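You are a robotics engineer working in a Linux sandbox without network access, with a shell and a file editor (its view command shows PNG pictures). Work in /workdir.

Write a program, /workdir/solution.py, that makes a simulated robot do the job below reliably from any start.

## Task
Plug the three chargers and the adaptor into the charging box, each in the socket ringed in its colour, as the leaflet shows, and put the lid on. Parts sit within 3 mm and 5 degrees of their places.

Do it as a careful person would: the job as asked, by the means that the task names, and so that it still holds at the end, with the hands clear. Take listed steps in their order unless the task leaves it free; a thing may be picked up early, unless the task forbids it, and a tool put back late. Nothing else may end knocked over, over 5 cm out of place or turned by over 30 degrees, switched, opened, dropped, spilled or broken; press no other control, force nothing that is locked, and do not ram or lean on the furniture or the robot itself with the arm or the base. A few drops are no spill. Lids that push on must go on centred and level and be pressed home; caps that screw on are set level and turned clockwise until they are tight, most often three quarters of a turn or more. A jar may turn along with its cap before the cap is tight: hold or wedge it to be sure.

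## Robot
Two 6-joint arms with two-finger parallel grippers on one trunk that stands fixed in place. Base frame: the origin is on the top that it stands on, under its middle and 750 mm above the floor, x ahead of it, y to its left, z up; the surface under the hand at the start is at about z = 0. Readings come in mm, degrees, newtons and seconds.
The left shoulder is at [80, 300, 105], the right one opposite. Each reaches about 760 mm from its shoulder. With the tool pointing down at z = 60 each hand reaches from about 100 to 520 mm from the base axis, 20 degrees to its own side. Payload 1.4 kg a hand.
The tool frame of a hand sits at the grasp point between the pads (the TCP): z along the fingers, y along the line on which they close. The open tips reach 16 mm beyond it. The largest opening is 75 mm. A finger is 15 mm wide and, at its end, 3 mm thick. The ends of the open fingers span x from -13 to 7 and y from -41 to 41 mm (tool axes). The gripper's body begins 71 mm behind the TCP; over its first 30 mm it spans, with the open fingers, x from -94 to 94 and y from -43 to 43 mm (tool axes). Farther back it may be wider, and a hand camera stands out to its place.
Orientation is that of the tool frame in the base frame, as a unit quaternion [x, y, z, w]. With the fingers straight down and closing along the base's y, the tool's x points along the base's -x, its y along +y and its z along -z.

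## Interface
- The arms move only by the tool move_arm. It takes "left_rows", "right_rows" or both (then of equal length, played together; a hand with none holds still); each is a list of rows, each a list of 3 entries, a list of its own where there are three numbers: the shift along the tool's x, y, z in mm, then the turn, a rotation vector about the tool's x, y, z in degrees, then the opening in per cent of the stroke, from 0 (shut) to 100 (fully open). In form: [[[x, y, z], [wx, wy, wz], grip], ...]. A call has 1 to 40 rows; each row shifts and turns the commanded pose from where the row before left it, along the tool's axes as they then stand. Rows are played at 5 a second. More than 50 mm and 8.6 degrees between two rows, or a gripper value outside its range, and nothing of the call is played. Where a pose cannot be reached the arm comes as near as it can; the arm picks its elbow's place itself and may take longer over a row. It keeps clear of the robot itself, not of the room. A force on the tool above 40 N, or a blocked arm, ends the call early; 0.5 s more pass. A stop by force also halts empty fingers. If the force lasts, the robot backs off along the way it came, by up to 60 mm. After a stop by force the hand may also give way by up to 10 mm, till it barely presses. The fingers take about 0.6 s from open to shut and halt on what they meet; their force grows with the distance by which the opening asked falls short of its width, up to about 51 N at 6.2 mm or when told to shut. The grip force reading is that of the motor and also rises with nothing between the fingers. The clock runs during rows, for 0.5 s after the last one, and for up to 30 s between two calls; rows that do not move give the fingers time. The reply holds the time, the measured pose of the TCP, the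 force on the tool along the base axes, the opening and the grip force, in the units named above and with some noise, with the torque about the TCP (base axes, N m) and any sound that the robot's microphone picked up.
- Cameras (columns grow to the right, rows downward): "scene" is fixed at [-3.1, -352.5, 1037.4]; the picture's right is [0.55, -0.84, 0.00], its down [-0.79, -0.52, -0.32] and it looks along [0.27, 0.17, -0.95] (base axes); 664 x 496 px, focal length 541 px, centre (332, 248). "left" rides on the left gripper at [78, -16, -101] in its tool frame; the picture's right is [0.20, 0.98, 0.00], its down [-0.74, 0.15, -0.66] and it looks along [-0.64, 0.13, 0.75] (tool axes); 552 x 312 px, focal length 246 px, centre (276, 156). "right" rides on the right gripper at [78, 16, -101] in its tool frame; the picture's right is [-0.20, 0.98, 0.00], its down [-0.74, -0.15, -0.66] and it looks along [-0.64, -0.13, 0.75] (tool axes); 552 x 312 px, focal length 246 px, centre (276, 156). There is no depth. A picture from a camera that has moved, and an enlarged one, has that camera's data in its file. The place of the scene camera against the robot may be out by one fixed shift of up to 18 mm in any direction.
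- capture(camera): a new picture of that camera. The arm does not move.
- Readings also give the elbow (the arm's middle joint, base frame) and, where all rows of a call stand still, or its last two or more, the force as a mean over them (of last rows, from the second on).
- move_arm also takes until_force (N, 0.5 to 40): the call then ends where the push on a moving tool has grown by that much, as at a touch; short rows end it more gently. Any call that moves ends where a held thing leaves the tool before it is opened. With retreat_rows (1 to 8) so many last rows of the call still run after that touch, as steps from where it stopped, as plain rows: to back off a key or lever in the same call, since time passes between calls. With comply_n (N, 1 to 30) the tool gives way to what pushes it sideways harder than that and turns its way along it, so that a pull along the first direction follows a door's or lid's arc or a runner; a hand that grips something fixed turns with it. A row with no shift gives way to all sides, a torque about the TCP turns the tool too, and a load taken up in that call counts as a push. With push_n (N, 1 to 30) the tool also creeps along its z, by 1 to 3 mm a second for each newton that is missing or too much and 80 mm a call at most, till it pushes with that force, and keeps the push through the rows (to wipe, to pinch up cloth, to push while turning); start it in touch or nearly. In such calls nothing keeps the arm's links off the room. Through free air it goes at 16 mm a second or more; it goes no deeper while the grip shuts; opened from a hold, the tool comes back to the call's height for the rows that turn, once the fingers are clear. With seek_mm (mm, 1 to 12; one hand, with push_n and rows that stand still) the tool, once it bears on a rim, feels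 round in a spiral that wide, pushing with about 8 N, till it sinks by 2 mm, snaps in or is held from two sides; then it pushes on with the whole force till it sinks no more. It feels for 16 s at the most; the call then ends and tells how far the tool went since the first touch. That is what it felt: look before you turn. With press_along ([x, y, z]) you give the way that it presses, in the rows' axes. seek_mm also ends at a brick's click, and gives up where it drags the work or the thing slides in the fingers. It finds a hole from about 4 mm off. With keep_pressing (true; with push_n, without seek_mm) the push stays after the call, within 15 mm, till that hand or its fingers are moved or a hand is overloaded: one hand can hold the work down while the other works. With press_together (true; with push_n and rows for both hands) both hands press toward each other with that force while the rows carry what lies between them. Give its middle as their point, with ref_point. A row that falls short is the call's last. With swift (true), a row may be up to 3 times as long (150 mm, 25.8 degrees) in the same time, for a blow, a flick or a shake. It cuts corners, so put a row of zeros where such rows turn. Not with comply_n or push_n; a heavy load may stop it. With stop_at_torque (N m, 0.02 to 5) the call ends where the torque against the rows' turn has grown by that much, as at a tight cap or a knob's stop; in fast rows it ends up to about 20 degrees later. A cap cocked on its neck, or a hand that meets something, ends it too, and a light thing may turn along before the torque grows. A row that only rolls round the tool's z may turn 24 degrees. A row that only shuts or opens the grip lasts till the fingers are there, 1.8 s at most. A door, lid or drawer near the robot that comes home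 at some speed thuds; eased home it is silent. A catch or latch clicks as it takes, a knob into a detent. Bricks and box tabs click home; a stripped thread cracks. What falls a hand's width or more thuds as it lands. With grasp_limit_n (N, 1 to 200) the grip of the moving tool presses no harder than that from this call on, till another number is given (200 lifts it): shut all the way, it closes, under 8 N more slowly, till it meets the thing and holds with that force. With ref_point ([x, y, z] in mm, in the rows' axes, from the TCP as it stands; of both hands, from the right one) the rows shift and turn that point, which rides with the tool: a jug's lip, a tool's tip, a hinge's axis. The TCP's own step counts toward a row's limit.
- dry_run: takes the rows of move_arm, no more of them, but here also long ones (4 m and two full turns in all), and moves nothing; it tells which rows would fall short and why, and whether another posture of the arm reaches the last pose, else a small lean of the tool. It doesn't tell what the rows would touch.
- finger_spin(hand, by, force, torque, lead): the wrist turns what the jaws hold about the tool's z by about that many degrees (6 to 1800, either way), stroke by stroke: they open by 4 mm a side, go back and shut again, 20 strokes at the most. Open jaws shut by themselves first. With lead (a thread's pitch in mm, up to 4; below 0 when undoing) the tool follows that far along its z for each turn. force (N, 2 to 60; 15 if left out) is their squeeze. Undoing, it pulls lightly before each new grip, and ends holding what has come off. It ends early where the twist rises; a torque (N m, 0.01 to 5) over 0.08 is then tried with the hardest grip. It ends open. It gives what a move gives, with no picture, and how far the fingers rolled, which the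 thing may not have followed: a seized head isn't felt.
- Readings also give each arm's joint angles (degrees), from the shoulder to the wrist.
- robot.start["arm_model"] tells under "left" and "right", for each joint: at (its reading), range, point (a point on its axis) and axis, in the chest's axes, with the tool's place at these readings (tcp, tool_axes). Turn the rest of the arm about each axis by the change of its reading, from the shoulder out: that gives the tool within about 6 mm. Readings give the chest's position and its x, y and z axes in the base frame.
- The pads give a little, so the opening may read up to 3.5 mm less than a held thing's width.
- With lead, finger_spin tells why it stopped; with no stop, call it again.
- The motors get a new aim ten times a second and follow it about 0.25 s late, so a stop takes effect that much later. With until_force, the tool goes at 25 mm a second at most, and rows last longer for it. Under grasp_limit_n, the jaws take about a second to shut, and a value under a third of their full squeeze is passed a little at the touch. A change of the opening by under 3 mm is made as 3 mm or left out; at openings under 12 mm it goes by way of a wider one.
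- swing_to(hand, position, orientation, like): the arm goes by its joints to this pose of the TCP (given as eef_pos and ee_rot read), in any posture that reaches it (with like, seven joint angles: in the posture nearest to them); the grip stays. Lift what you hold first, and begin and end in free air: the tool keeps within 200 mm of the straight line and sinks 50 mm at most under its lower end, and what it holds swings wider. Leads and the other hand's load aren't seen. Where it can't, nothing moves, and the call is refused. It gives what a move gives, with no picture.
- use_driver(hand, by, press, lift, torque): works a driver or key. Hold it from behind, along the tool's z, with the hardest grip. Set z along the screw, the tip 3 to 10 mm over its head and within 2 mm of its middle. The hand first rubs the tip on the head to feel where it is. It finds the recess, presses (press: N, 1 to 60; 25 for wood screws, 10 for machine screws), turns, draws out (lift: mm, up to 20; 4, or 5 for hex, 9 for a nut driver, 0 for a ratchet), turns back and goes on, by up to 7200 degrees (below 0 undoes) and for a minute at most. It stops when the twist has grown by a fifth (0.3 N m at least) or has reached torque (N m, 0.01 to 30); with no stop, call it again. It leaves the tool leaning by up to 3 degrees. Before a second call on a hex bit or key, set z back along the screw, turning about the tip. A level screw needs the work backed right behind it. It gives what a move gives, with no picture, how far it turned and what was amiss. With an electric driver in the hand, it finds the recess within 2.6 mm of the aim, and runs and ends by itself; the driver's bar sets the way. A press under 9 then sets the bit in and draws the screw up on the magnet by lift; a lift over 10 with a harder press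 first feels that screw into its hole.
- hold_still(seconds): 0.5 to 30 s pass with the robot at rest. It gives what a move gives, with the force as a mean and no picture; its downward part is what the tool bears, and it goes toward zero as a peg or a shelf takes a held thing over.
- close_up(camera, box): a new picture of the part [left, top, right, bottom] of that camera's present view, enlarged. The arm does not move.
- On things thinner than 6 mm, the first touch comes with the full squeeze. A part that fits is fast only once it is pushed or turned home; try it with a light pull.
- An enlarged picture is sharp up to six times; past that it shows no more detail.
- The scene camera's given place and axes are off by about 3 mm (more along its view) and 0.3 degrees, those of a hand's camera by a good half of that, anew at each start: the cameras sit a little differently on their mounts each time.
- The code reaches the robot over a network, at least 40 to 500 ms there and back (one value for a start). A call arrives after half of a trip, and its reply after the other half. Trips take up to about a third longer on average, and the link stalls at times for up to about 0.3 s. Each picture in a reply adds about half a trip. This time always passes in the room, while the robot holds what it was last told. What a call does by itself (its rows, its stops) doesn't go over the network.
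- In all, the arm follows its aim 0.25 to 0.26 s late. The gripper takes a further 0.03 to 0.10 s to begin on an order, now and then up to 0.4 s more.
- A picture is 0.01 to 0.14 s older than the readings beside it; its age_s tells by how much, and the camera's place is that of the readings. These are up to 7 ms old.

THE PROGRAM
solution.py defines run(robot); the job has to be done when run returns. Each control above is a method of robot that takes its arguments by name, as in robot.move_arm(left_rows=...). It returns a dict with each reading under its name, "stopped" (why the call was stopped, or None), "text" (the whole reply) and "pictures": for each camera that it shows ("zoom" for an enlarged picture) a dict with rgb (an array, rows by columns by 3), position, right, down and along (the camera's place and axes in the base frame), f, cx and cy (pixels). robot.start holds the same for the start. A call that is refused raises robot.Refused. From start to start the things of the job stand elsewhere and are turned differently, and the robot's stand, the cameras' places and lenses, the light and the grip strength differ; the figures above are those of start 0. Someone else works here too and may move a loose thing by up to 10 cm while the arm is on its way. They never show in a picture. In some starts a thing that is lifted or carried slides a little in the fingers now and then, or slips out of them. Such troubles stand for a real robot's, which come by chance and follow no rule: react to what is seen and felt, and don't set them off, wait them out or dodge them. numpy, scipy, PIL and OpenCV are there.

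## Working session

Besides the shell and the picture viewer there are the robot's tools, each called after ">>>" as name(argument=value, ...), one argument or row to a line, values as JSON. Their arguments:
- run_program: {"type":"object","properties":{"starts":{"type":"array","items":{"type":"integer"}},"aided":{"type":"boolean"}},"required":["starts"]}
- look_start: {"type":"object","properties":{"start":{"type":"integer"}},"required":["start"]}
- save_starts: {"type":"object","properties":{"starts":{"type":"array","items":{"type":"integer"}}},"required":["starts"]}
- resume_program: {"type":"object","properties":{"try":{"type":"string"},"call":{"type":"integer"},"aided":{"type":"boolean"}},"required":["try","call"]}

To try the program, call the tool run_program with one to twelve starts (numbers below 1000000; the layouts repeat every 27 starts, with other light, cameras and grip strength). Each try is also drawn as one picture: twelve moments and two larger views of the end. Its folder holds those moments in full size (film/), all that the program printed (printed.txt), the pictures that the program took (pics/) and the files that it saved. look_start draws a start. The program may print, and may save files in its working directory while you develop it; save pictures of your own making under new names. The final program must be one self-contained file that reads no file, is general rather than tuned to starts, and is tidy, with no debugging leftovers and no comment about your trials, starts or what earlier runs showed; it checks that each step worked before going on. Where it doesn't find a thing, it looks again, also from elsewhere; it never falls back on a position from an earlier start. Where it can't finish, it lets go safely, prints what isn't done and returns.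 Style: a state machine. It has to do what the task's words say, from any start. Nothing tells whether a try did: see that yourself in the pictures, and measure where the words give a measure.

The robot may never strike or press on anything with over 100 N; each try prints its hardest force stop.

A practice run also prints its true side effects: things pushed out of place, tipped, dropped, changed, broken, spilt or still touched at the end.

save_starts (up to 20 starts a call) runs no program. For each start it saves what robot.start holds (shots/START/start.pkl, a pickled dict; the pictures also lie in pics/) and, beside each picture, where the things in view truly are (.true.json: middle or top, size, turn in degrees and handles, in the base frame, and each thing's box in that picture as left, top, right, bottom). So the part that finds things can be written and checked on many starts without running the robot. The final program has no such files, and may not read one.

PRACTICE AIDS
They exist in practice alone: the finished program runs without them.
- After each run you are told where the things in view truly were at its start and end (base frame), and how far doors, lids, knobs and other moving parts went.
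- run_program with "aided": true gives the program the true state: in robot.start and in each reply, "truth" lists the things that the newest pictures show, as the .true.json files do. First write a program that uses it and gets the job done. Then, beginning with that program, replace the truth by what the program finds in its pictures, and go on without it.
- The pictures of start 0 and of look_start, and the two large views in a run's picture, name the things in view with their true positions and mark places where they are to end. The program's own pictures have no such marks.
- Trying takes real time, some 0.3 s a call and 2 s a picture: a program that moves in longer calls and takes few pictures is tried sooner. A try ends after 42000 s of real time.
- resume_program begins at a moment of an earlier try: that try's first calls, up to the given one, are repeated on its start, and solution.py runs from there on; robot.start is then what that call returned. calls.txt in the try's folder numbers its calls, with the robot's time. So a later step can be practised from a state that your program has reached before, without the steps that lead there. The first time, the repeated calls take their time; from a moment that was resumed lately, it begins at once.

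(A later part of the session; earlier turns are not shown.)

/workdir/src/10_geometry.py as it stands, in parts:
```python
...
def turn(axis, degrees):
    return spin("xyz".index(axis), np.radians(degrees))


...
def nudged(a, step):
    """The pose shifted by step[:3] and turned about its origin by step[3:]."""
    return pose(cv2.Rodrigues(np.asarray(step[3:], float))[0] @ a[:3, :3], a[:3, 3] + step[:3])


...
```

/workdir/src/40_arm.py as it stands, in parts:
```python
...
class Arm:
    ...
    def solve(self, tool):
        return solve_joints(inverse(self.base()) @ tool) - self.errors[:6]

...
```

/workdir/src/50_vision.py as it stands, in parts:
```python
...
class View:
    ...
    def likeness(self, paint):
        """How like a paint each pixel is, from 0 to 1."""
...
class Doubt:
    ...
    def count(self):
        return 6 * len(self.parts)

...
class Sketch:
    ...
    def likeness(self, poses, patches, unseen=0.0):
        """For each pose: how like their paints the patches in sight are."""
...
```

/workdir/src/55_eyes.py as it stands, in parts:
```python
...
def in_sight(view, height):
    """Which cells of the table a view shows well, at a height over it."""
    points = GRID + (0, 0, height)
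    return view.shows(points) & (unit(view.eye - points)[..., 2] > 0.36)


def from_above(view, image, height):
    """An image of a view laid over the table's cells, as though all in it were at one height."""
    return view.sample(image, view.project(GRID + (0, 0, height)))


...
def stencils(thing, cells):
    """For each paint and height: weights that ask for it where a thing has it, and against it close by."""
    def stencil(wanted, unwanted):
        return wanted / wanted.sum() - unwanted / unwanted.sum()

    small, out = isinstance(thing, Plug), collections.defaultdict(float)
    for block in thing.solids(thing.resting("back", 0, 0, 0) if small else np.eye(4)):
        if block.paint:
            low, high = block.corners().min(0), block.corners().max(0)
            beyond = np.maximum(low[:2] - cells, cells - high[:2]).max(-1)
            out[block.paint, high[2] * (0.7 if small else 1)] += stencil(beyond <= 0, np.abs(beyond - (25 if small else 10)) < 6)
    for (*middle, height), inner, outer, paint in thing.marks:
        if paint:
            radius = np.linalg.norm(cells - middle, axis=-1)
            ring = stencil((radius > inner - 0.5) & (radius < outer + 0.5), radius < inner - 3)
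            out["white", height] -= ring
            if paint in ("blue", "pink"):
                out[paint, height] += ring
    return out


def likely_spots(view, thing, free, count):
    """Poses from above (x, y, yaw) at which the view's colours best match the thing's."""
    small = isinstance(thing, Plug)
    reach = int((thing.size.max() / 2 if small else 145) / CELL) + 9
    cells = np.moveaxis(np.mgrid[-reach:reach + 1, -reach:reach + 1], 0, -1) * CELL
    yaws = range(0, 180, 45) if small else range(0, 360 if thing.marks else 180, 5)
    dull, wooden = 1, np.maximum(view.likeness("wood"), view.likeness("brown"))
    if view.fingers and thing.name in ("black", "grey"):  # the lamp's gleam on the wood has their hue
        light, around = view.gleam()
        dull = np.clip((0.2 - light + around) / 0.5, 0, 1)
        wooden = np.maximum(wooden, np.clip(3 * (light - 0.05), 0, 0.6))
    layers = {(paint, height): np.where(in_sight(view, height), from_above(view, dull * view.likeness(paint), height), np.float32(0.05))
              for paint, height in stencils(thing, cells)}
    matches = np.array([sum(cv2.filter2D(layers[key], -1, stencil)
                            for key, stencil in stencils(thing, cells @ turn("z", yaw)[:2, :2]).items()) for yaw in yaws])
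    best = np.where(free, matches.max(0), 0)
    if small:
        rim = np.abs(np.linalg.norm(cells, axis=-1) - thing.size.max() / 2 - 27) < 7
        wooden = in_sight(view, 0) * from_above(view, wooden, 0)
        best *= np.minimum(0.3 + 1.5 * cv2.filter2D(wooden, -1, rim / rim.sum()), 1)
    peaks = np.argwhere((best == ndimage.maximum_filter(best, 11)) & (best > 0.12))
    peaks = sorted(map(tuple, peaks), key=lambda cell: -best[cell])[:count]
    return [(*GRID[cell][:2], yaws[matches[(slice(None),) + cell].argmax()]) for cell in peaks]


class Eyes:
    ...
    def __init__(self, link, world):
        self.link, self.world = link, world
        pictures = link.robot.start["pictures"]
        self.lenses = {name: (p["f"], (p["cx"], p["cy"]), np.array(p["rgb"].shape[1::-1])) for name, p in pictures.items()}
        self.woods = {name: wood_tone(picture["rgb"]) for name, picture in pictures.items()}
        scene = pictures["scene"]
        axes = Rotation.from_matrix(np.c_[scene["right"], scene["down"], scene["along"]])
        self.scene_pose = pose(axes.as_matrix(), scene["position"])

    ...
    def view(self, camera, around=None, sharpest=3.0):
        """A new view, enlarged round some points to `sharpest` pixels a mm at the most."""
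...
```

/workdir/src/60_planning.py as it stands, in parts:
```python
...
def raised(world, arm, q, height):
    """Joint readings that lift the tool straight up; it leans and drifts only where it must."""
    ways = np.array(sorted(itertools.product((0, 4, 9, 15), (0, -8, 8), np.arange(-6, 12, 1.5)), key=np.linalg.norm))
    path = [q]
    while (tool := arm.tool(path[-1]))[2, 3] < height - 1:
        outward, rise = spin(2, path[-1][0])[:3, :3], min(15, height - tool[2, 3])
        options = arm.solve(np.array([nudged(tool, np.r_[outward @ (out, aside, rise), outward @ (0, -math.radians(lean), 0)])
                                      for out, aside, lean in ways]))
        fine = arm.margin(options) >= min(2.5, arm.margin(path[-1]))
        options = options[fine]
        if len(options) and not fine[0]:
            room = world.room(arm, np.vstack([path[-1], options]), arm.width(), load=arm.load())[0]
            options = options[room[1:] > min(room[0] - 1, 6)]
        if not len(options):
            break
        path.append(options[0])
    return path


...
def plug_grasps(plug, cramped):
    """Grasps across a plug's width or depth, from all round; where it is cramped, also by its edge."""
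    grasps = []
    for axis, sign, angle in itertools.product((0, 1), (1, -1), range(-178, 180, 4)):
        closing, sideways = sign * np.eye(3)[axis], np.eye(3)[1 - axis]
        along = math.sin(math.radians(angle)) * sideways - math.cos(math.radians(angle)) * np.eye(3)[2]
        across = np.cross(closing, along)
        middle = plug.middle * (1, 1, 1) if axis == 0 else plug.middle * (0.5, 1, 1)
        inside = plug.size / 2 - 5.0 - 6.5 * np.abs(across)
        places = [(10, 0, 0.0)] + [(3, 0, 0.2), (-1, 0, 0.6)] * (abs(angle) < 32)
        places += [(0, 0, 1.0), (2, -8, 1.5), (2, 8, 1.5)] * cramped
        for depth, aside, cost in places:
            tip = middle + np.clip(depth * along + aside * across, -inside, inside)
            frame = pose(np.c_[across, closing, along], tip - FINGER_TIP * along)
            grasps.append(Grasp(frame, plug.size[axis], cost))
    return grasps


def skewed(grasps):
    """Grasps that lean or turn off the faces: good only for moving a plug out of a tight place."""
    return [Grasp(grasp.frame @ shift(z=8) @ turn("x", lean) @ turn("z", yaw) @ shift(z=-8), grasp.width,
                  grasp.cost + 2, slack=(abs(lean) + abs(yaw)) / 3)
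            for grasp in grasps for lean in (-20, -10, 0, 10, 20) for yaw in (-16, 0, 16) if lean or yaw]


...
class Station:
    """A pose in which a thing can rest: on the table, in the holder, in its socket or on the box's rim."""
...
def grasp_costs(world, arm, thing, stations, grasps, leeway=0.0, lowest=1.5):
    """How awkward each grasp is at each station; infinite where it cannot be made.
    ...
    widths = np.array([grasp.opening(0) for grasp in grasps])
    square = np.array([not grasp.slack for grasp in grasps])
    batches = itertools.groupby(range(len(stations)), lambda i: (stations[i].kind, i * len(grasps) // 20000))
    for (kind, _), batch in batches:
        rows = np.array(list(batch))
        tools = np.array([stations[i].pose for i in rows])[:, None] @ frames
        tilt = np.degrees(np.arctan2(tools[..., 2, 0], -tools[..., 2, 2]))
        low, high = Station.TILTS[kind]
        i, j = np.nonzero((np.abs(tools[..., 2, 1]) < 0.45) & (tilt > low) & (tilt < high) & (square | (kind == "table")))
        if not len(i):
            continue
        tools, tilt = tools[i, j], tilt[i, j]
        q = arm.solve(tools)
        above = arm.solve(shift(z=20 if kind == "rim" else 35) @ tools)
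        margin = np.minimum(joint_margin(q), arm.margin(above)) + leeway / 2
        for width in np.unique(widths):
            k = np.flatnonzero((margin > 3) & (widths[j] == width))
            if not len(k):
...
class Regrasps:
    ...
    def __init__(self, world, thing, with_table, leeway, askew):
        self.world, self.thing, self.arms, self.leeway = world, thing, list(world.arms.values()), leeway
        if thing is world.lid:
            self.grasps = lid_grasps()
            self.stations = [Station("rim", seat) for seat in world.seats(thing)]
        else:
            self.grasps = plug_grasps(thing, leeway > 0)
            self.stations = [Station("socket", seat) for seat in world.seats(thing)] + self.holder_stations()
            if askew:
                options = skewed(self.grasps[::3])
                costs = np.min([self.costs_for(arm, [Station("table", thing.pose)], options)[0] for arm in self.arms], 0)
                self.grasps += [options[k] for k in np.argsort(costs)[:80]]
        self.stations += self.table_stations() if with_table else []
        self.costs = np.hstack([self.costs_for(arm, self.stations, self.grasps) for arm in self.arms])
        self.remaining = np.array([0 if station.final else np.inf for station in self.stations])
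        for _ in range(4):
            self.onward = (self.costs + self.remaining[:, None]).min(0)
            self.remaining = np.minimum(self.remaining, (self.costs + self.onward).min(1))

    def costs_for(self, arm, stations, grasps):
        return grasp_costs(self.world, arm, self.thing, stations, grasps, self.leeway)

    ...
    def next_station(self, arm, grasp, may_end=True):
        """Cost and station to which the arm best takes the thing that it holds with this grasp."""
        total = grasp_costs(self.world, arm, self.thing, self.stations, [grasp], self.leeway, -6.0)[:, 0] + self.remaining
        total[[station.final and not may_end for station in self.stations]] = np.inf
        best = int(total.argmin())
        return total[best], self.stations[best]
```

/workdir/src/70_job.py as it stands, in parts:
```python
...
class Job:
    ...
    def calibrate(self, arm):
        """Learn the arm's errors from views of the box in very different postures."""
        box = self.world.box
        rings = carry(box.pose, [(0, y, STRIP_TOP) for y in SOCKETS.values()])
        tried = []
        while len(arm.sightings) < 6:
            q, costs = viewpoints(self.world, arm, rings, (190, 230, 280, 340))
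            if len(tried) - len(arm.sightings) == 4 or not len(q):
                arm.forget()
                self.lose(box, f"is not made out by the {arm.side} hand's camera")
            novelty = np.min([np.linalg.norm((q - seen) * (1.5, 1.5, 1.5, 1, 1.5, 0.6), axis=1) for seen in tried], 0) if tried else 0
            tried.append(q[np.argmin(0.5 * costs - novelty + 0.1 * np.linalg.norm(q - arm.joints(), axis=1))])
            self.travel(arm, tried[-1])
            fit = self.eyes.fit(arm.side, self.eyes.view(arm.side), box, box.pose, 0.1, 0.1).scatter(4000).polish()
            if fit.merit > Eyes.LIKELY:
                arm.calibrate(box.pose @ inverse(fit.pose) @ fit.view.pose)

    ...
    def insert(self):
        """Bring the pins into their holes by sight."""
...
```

```bash
cd /workdir; cat src/50_vision.py
```

```text
# ---------------------------------------------------------------- pictures

# Colours against the table's wood, in logarithms: the range of brightness,
# then the middle and the width of red-green and of yellow-blue.
PAINTS = {
    "wood": ((-0.9, 0.7), (0.0, 0.06), (0.02, 0.11)),
    "blue": ((-1.1, 0.4), (-0.45, 0.15), (-0.95, 0.28)),
    "black": ((-3.0, -0.2), (-0.11, 0.08), (-0.36, 0.15)),
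    "pink": ((-0.5, 0.7), (0.23, 0.10), (-0.28, 0.13)),
    "grey": ((-0.9, 0.0), (-0.14, 0.05), (-0.42, 0.11)),
    "brown": ((-1.3, 0.0), (0.21, 0.09), (0.15, 0.22)),
    "pale": ((-0.2, 0.7), (-0.06, 0.05), (-0.19, 0.08)),
    "white": ((0.3, 1.2), (-0.11, 0.05), (-0.35, 0.09)),
    "plain": ((-0.5, 0.9), (-0.10, 0.06), (-0.35, 0.11)),
}
BINS = 8  # directions of edges


def tones(rgb):
    red, green, blue = np.moveaxis(np.log(rgb + np.float32(8)), -1, 0)
    return np.stack([(red + green + blue) / 3, red - green, (red + green) / 2 - blue], -1)


def wood_tone(rgb):
    """The table's colour in a camera's picture."""
    light, red, yellow = (all_tones := tones(rgb[::3, ::3].reshape(-1, 3))).T
    wooden = (yellow > 0.25) & (yellow < 0.9) & (red > 0) & (red < 0.3) & (light > 4.2)
    return np.median(all_tones[wooden], 0) if wooden.mean() > 0.03 else np.array([4.95, 0.12, 0.38])


def contrast(change):
    """The size of a change of colour, in which hue counts for more than shade."""
    red, green, blue = np.moveaxis(change, -1, 0)
    return np.sqrt(((red + green + blue) / 3) ** 2 + 4 * (red - green) ** 2 + ((red + green) - 2 * blue) ** 2 / 2)


class View:
    """A picture and its camera's pose; fingers and balls are parts of the robot that may be in it."""

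    def __init__(self, picture, camera, wood, fingers=(), balls=()):
        self.rgb = cv2.GaussianBlur(picture["rgb"].astype(np.float32), (0, 0), 0.7)
        self.f, self.centre = picture["f"], np.array([picture["cx"], picture["cy"]]) - 0.5
        self.size = np.array(self.rgb.shape[1::-1])
        self.pose, self.eye, self.fingers, self.maps = camera, camera[:3, 3], fingers, {}
        self.clear = np.ones(self.rgb.shape[:2], np.float32)
        for piece in fingers:
            cv2.fillConvexPoly(self.clear, cv2.convexHull(self.project(piece).round().astype(np.int32)), 0.0)
        for *centre, radius in balls:
            if (depth := self.depth(centre)) > 2 * radius:
                cv2.circle(self.clear, self.project(centre).astype(int).tolist(), int(self.f * radius / depth), 0.0, -1)
        light, red, yellow = (tones(self.rgb[::4, ::4]) - wood).reshape(-1, 3).T
        wooden = (np.abs(red) < 0.06) & (np.abs(yellow) < 0.09)
        exposure = np.median(light[wooden]).clip(-0.35, 0.35) if wooden.mean() > 0.15 else 0
        self.wood = (wood + (exposure, 0, 0)).astype(np.float32)

    def depth(self, points):
        return (points - self.eye) @ self.pose[:3, 2]

    def project(self, points):
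        local = (points - self.eye) @ self.pose[:3, :3]
        return self.centre + self.f * local[..., :2] / np.maximum(local[..., 2:], 1.0)

    def inside(self, pixels, border=2):
        return ((pixels >= border) & (pixels <= self.size - 1 - border)).all(-1)

    def sample(self, image, pixels):
        """The image's values at a two-dimensional array of pixels; 0 outside."""
        return cv2.remap(image, pixels.astype(np.float32), None, cv2.INTER_LINEAR)

    def shows(self, points):
        """Which of a two-dimensional array of points lie in the picture, clear of the robot."""
        return (self.sample(self.clear, self.project(points)) > 0.9) & (self.depth(points) > 20)

    def likeness(self, paint):
        """How like a paint each pixel is, from 0 to 1."""
        if paint not in self.maps:
            light, red, yellow = np.moveaxis(tones(self.rgb) - self.wood, -1, 0)
            (darkest, lightest), reds, yellows = PAINTS[paint]
            if self.fingers:  # a hand shades what its camera sees, and sees the lamp's gleam on it
                darkest, lightest = darkest - 0.8, lightest + 0.55
            hue = ((red - reds[0]) / reds[1]) ** 2 + ((yellow - yellows[0]) / yellows[1]) ** 2
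            murk = 1 + 1.6 * np.maximum(-1.1 - light, 0)  # hue tells little in the dark
            misfit = ((light - light.clip(darkest, lightest)) / 0.15) ** 2 + hue / murk ** 2
            self.maps[paint] = 1 / (1 + (misfit / 4) ** 2)
        return self.maps[paint]

    def gleam(self):
        """How much lighter than wood each pixel is, and how much lighter its neighbourhood."""
        light = (tones(self.rgb) - self.wood)[..., 0]
        near = [cv2.GaussianBlur(layer, (0, 0), 30) for layer in (light * self.clear, self.clear)]
        return light, np.maximum(near[0] / (near[1] + 1e-3), 0)

    def edge_map(self, spread):
        """For each direction, how strong an edge lies within about `spread` pixels, from 0 to 1."""
        if spread == 0 and 0 not in self.maps:
            light = cv2.GaussianBlur(self.rgb.mean(2), (0, 0), 3) + 40
            dx, dy = (cv2.Sobel(self.rgb, -1, *order, scale=1 / 4) for order in ((1, 0), (0, 1)))
            across = np.array([cv2.GaussianBlur(contrast(dx * math.cos(a) + dy * math.sin(a)) / light, (0, 0), 0.7)
                               for a in np.arange(BINS) * math.pi / BINS])
            strength = np.maximum(across - np.roll(across, BINS // 2, 0), 0) ** 2
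            self.maps[0] = strength / (strength + max(0.05, 2 * np.median(across)) ** 2)
        elif spread not in self.maps:
            disc = cv2.getStructuringElement(cv2.MORPH_ELLIPSE, (spread // 2 * 2 + 1,) * 2)
            self.maps[spread] = np.array([cv2.GaussianBlur(cv2.dilate(layer, disc), (0, 0), spread / 1.5)
                                          for layer in self.edge_map(0)])
        return self.maps[spread]


class Doubt:
    """How a pose may be off: by shifts (mm) along and turns (degrees) about a frame's axes."""

    def __init__(self, frame, shifts, turns):
        self.parts = [(frame, np.r_[np.broadcast_to(shifts, 3), np.radians(np.broadcast_to(turns, 3))])]

    def also(self, frame, shifts, turns):
        self.parts += Doubt(frame, shifts, turns).parts
        return self

    def count(self):
        return 6 * len(self.parts)

    def poses(self, start, scores):
        """The poses that lie off the start by these rows of standard scores."""
        for k, (frame, sizes) in enumerate(self.parts):
            steps = scores[:, 6 * k:6 * k + 6] * sizes
            moves = np.tile(np.eye(4), (len(steps), 1, 1))
            moves[:, :3, :3], moves[:, :3, 3] = Rotation.from_rotvec(steps[:, 3:]).as_matrix(), steps[:, :3]
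            start = frame @ moves @ inverse(frame) @ start
        return start


class Sketch:
    """The edges and painted patches of a thing that a view should show, in the thing's frame."""

    def __init__(self, view, thing, where, others, held=False):
        self.view, self.held = view, held
        eye = carry(inverse(where), view.eye)
        spacing = max(2.0, thing.spacing * min(np.linalg.norm(eye) / 400, 1))
        edges = [np.c_[rows, np.tile((0, part), (len(rows), 1))]
                 for part, rows in enumerate(block.edges(eye, spacing) for block in thing.blocks)]
        patches = [(block.paint, block.patches(eye, 3 * thing.spacing)) for block in thing.blocks if block.paint]
        for middle, inner, outer, paint in thing.marks:
            angles = np.linspace(0, 2 * math.pi, 36 if inner else 12, endpoint=False)
            rays = np.c_[np.cos(angles), np.sin(angles), np.zeros(len(angles))]
            edges += [np.c_[middle + radius * rays, np.cross(rays, (0, 0, 1)), rays, np.tile((1.5, sign, -1), (len(rays), 1))]
                      for radius, sign in ((inner, -1), (outer, 1)) if radius]
            patches += [(paint, middle + (inner + outer) / 2 * rays[::3])] * bool(paint)
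        edges = np.vstack(edges)
        self.whole = edges[:, 9].sum()

        def shown(points):
            placed = carry(where, points)
            hidden = np.zeros(len(points), bool)
            for block in thing.blocks:
                hidden |= block.hides(eye, points, 0.1 + 0.42 * block.radius)
            for block in others:
                hidden |= block.hides(view.eye, placed, 0.1)
            for piece in view.fingers if held else ():
                hidden |= covered(ConvexHull(piece).equations, view.eye, placed, 2.2)
            return ~hidden

        edges = edges[view.inside(view.project(carry(where, edges[:, :3])), -50)]
        edges = edges[shown(edges[:, :3])]
        self.points, self.directions, self.outward = edges[:, :3], edges[:, 3:6], edges[:, 6:9]
        self.weights, self.signs, self.parts = edges[:, 9:].T  # a sign tells the lighter side
        outline = (self.parts == 0) & (self.weights == 1) & (isinstance(thing, Plug) and not held)
        self.halo = (thing.name, self.points[outline] + 4 * self.outward[outline])
        self.patches = [(paint, points[shown(points)]) for paint, points in patches if len(points)]
        self.place(where)

    def place(self, where):
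        """Find the edges' pixels and outward normals in the picture."""
        self.pixels = self.view.project(carry(where, self.points))
        along, out = (self.view.project(carry(where, self.points + step / 10)) - self.pixels
                      for step in (self.directions, self.outward))
        self.normals = unit(along[:, ::-1] * (-1, 1))
        self.normals *= np.where((self.normals * out).sum(1, keepdims=True) < 0, -1, 1)
        self.scales = self.view.f / np.maximum(self.view.depth(carry(where, self.points)), 1.0)  # pixels a mm

    def look_up(self, points, poses):
        """Rows and columns of the points under each pose, and which of them can be seen."""
        pixels = self.view.project(carry(poses, points))
        columns, rows = np.moveaxis(pixels.round().clip(0, self.view.size - 1).astype(int), -1, 0)
        return rows, columns, self.view.inside(pixels) * (1.0 if self.held else self.view.clear[rows, columns])

    def strength(self, poses, spread, pick):
        """For each pose: the weight of the picked edges that are in sight, and their mean strength."""
        bins = np.round(np.arctan2(*self.normals[pick].T[::-1]) * BINS / math.pi).astype(int) % BINS
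        rows, columns, seen = self.look_up(self.points[pick], poses)
        seen = seen * self.weights[pick]
        return seen.sum(1), (self.view.edge_map(spread)[bins, rows, columns] * seen).sum(1) / (seen.sum(1) + 1e-6)

    def likeness(self, poses, patches, unseen=0.0):
        """For each pose: how like their paints the patches in sight are."""
        likes, counts = np.zeros((2, len(poses)))
        for paint, points in patches:
            if len(points):
                rows, columns, seen = self.look_up(points[::1 + len(points) // 40], poses)
                likes += (self.view.likeness(paint)[rows, columns] * seen).sum(1) / (seen.sum(1) + 1)
                counts += seen.sum(1) / (seen.sum(1) + 1)
        return (likes + 0.01 * unseen) / (counts + 0.01)

    def merit(self, poses, spread, every=1):
        """How well each pose explains the picture: near 0.8 at best, near 0 by chance."""
        weight, strength = self.strength(poses, spread, slice(None, None, every))
        halo = self.likeness(poses, [self.halo]) * (0.25 if self.view.fingers else 0.5)
        colour = 0.5 * (self.likeness(poses, self.patches, 0.5) - 0.5) - halo
        return (every * weight / self.whole) ** 0.35 * (strength - 0.3 + colour)

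    def slopes(self, doubt, start, scores):
        """How the edges' pixels move with the doubt's scores: (edges, 2, scores)."""
        poses = doubt.poses(start, np.vstack([scores, scores + 1e-3 * np.eye(len(scores))]))
        pixels = self.view.project(carry(poses, self.points))
        return np.moveaxis(pixels[1:] - pixels[0], 0, -1) / 1e-3

    def search(self, reach):
        """How far along its normal each edge truly lies, in pixels, and how clear it is."""
        view = self.view
        steps = np.arange(-reach - 1, reach + 1.01, 0.25)
        lines = self.pixels[:, None] + steps[:, None] * self.normals[:, None]
        beside = (self.normals[:, ::-1] * (-1, 1) * np.where(self.signs == 0, 1.3, 0.5)[:, None])[:, None]
        colours = sum(view.sample(view.rgb, lines + k * beside) for k in (-1, 0, 1)) / 3
        lightest = colours.min(2)
        change = np.where(self.signs[:, None] == 0, contrast(colours[:, 6:] - colours[:, :-6]),
                          self.signs[:, None] * (lightest[:, 6:] - lightest[:, :-6]))
        change = change / (colours.mean((1, 2))[:, None] + 40)
        before, middle, after, steps = change[:, :-2], change[:, 1:-1], change[:, 2:], steps[4:-4]
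        peaks = np.maximum(middle, 0) * (middle >= before) * (middle > after)
        best = (np.sqrt(peaks) * np.exp(-0.5 * (steps / reach) ** 2)).argmax(1)
        before, middle, after, peaks = (a[np.arange(len(best)), best] for a in (before, middle, after, peaks))
        found = steps[best] + 0.125 * ((before - after) / (before + after - 2 * middle - 1e-9)).clip(-1, 1)
        usable = view.inside(lines[:, [0, -1]]).all(1)
        if not self.held:
            usable &= view.sample(view.clear, lines[:, ::4]).min(1) > 0.5
        return found, usable * peaks ** 2 / (peaks ** 2 + 0.06 ** 2)


class Fit:
    """A thing's pose that best explains a view, starting from a guess with its doubt."""

    def __init__(self, view, thing, start, doubt, others=(), held=False):
        self.view, self.thing, self.start, self.doubt = view, thing, start, doubt
        self.others, self.held = others, held
        self.scores, self.pose = np.zeros(doubt.count()), start
        self.sketch = self.sketched()
        self.merit = -1.0

    def sketched(self):
        return Sketch(self.view, self.thing, self.pose, self.others, self.held)

    def adopt(self, scores):
        self.scores, self.pose = scores, self.doubt.poses(self.start, scores[None])[0]

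    def scatter(self, tries):
        """Search the whole doubt at random, then ever nearer to the best tries."""
        sketch, count = self.sketch, self.doubt.count()
        shown = self.view.inside(sketch.pixels, -20)
        if shown.sum() < 8:
            return self
        slopes = sketch.slopes(self.doubt, self.start, self.scores)[shown].reshape(-1, count)
        stiffness = slopes.T @ slopes / len(slopes)
        spread = 2 ** round(np.clip(math.log2(math.sqrt(np.trace(stiffness)) / 3 + 1e-3), 1, 3))
        chance = np.random.default_rng(0)
        scores = np.vstack([self.scores, 1.2 * chance.standard_normal((tries, count))])
        for size in (spread, spread, max(2, spread // 2), 2):
            merits = sketch.merit(self.doubt.poses(self.start, scores), size, 1 + len(sketch.points) // 150)
            merits = merits - 0.004 * (scores ** 2).sum(1)
            leaders = scores[np.argsort(-merits)[:2 + tries // 300]]
            narrow = np.linalg.cholesky(np.linalg.inv(4 * np.eye(count) + 6 * stiffness / size ** 2))
            jitter = chance.standard_normal((len(leaders), 60, count)) @ narrow.T
            scores = np.vstack([leaders, (leaders[:, None] + jitter).reshape(-1, count)])
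        self.adopt(leaders[0])
        self.merit = merits.max()
        return self

    def polish(self):
        """Draw the model's edges onto the picture's by robust least squares."""
        for round_, reach in enumerate((4, 3, 3, 2, 2, 1.5, 1.5)):
            if round_ in (0, 3):
                self.sketch = self.sketched()
            sketch = self.sketch
            if len(sketch.points) < 8:
                return self
            sketch.place(self.pose)
            found, clear = sketch.search(reach)
            slopes = np.einsum("ni,nik->nk", sketch.normals, sketch.slopes(self.doubt, self.start, self.scores))
            noise = np.hypot(0.6, 0.4 * sketch.scales)
            step = np.zeros(len(self.scores))
            for _ in range(4):
                misses = found - slopes @ step
                weights = sketch.weights * clear / (1 + (misses / (0.5 * reach)) ** 2) ** 2 / noise ** 2
                step = np.linalg.solve(slopes.T @ (slopes * weights[:, None]) + np.eye(len(step)),
                                       slopes.T @ (weights * found) - self.scores)
            self.adopt(self.scores + step)
        sketch.place(self.pose)
        self.merit = sketch.merit(self.pose[None], 0)[0] - 0.002 * self.scores @ self.scores
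        return self

    def edges(self):
        """The weight of the edges in sight, and their strength."""
        return [value[0] for value in self.sketch.strength(self.pose[None], 0, slice(None))]

    def made_out(self):
        """Whether a thing that was expected near here shows, if only in part."""
        weight, strength = self.edges()
        return self.merit > 0.3 or (weight > 25 and strength > 0.57)

    def pins(self):
        """How many edge points of a plug's pins are in sight, and their strength."""
        return [value[0] for value in self.sketch.strength(self.pose[None], 0, self.sketch.parts > 0)]
```

```bash
cd /workdir; cat dev/ed.py; cat > /tmp/wrap.py <<'EOF'
import sys
sys.path.insert(0,'dev')
def sub(path, old, new):
    s=open(path).read()
    assert s.count(old)==1, (path, old, s.count(old))
    open(path,'w').write(s.replace(old,new))
sub('src/50_vision.py','''            edges += [np.c_[middle + radius * rays, np.cross(rays, (0, 0, 1)), rays, np.tile((1.5, sign, -1), (len(rays), 1))]
                      for radius, sign in ((inner, -1), (outer, 1)) if radius]
''','''            tangents = np.cross(rays, (0, 0, 1))
            edges += [np.c_[middle + radius * rays, tangents, rays, np.tile((1.5, sign, -1), (len(rays), 1))]
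                      for radius, sign in ((inner, -1), (outer, 1)) if radius]
''')
sub('src/55_eyes.py','''            out[block.paint, high[2] * (0.7 if small else 1)] += stencil(beyond <= 0, np.abs(beyond - (25 if small else 10)) < 6)
''','''            close_by = np.abs(beyond - (25 if small else 10)) < 6
            out[block.paint, high[2] * (0.7 if small else 1)] += stencil(beyond <= 0, close_by)
''')
sub('src/55_eyes.py','''    layers = {(paint, height): np.where(in_sight(view, height), from_above(view, dull * view.likeness(paint), height), np.float32(0.05))
              for paint, height in stencils(thing, cells)}
    matches = np.array([sum(cv2.filter2D(layers[key], -1, stencil)
                            for key, stencil in stencils(thing, cells @ turn("z", yaw)[:2, :2]).items()) for yaw in yaws])
''','''    layers = {}
    for paint, height in stencils(thing, cells):
        layer = from_above(view, dull * view.likeness(paint), height)
        layers[paint, height] = np.where(in_sight(view, height), layer, np.float32(0.05))
    matches = np.array([sum(cv2.filter2D(layers[key], -1, stencil) for key, stencil in turned.items())
                        for turned in (stencils(thing, cells @ turn("z", yaw)[:2, :2]) for yaw in yaws)])
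''')
sub('src/55_eyes.py','''        self.lenses = {name: (p["f"], (p["cx"], p["cy"]), np.array(p["rgb"].shape[1::-1])) for name, p in pictures.items()}
''','''        self.lenses = {name: (picture["f"], (picture["cx"], picture["cy"]), np.array(picture["rgb"].shape[1::-1]))
                       for name, picture in pictures.items()}
''')
sub('src/60_planning.py','''        options = arm.solve(np.array([nudged(tool, np.r_[outward @ (out, aside, rise), outward @ (0, -math.radians(lean), 0)])
                                      for out, aside, lean in ways]))
''','''        steps = [np.r_[outward @ (out, aside, rise), outward @ (0, -math.radians(lean), 0)]
                 for out, aside, lean in ways]
        options = arm.solve(np.array([nudged(tool, step) for step in steps]))
''')
sub('src/60_planning.py','''        i, j = np.nonzero((np.abs(tools[..., 2, 1]) < 0.45) & (tilt > low) & (tilt < high) & (square | (kind == "table")))
''','''        level = np.abs(tools[..., 2, 1]) < 0.45
        i, j = np.nonzero(level & (tilt > low) & (tilt < high) & (square | (kind == "table")))
''')
sub('src/60_planning.py','''                options = skewed(self.grasps[::3])
                costs = np.min([self.costs_for(arm, [Station("table", thing.pose)], options)[0] for arm in self.arms], 0)
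''','''                options, here = skewed(self.grasps[::3]), [Station("table", thing.pose)]
                costs = np.min([self.costs_for(arm, here, options)[0] for arm in self.arms], 0)
''')
sub('src/60_planning.py','''        total = grasp_costs(self.world, arm, self.thing, self.stations, [grasp], self.leeway, -6.0)[:, 0] + self.remaining
''','''        costs = grasp_costs(self.world, arm, self.thing, self.stations, [grasp], self.leeway, lowest=-6.0)
        total = costs[:, 0] + self.remaining
''')
sub('src/70_job.py','''            novelty = np.min([np.linalg.norm((q - seen) * (1.5, 1.5, 1.5, 1, 1.5, 0.6), axis=1) for seen in tried], 0) if tried else 0
''','''            apart = [np.linalg.norm((q - seen) * (1.5, 1.5, 1.5, 1, 1.5, 0.6), axis=1) for seen in tried]
            novelty = np.min(apart, 0) if tried else 0
''')
sub('src/60_planning.py','''        middle = plug.middle * (1, 1, 1) if axis == 0 else plug.middle * (0.5, 1, 1)
''','''        middle = plug.middle if axis == 0 else plug.middle * (0.5, 1, 1)
''')
EOF
cp -r src /tmp/src_before_wrap; python /tmp/wrap.py; awk 'length>120 {print FILENAME": "FNR": "length}' src/*.py; cat /tmp/bash_jobs.1000/950aa35d459a/rc;  wc -l /tmp/p0.txt /tmp/p1.txt; grep -E 'NONE|LOOP|#|Error' /tmp/p0.txt /tmp/p1.txt; cat dev/plantest2.py
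```

```text
def sub(path,a,b,n=1):
    path='/workdir/src/'+path if '/' not in path else path
    s=open(path).read(); assert s.count(a)>=1,(path,a); open(path,'w').write(s.replace(a,b,n))
def between(path,a,b,new):
    path='/workdir/src/'+path if '/' not in path else path
    s=open(path).read(); i=s.index(a); j=s.index(b,i+1); open(path,'w').write(s[:i]+new+s[j:])
  45 /tmp/p0.txt
  47 /tmp/p1.txt
  92 total
/tmp/p0.txt:8 e[-5.  3. -5.]: |blu(8)RhRs |bla(11)RtRhRs |pin# NONE |gre(10)RhRs |lid(3)Rr 28s
from fake import *
import fake,truth as tr,glob,os,types
ALL=sorted(int(os.path.basename(d)) for d in glob.glob('/workdir/shots/*'))
_lt=tr.load_truth
def merged(s):
    th={}
    for k in ALL:
        if k%27==s%27: th={**_lt(k),**th}
    return th
fake.load_truth=merged
part=int(sys.argv[1])
for rep in range(4):
  for s in range(part,27,2):
    w,arms=setup(s); rng=np.random.default_rng(100*rep+s)
    for a in arms.values():
        a.errors[:6]=np.radians(np.r_[rng.normal(0,[.8,.4,.4]),(-4.8,4.8,-4.8,rng.normal(0,2))[rep],rng.choice([-3,3]),rng.choice([-5,5])])
    out=f'{s} e{np.degrees(arms["right"].errors[3:6]).round()}:'; t0=time.time()
    for p in w.plugs+[w.lid]:
        if p.pose is None: out+=f' |{p.name[:3]} ?'; continue
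        out+=f' |{p.name[:3]}'; J=types.SimpleNamespace(world=w,part=p)
        for k in range(6):
            c,arm,g=Job.cheapest(J,lambda plan:plan.first_grasp()); lw=J.plan.leeway
            out+={0:'',3:'*',1.5:'!',5:'#'}[lw]
            if not np.isfinite(c): out+=' NONE'; p.pose=w.seats(p)[0]; break
            c2,stn=J.plan.next_station(arm,g)
            out+=(f'({c:.0f})' if k==0 else '')+f"{arm.side[0].upper()}{stn.kind[0]}"; p.pose=stn.pose
            if stn.final: break
        else: out+=' LOOP'
    print(out,f'{time.time()-t0:.0f}s',flush=True)cat: /tmp/bash_jobs.1000/950aa35d459a/rc: No such file or directory
```

```bash
cd /workdir; kill -- -$(cat /tmp/bash_jobs.1000/950aa35d459a/pid); sleep 1; cat build.sh; ./build.sh; python -c "import ast;ast.parse(open('solution.py').read())"; python -m pyflakes solution.py 2>&1 | head; wc -l solution.py; grep -n "print(" solution.py; cp solution.py dev/clean_055.py
```

```text
#!/bin/bash
cd /workdir; cat src/[0-9]*.py > dev/sol.py; cat dev/sol.py "$@" > solution.py; python3 -m py_compile solution.py
python3.13: No module named pyflakes
2283 solution.py
2231:        print(f"Giving up: {setback}.")
2272:            print("Not done: " + ", ".join(f"the {part.name} part" for part in self.waiting) + ".")
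```

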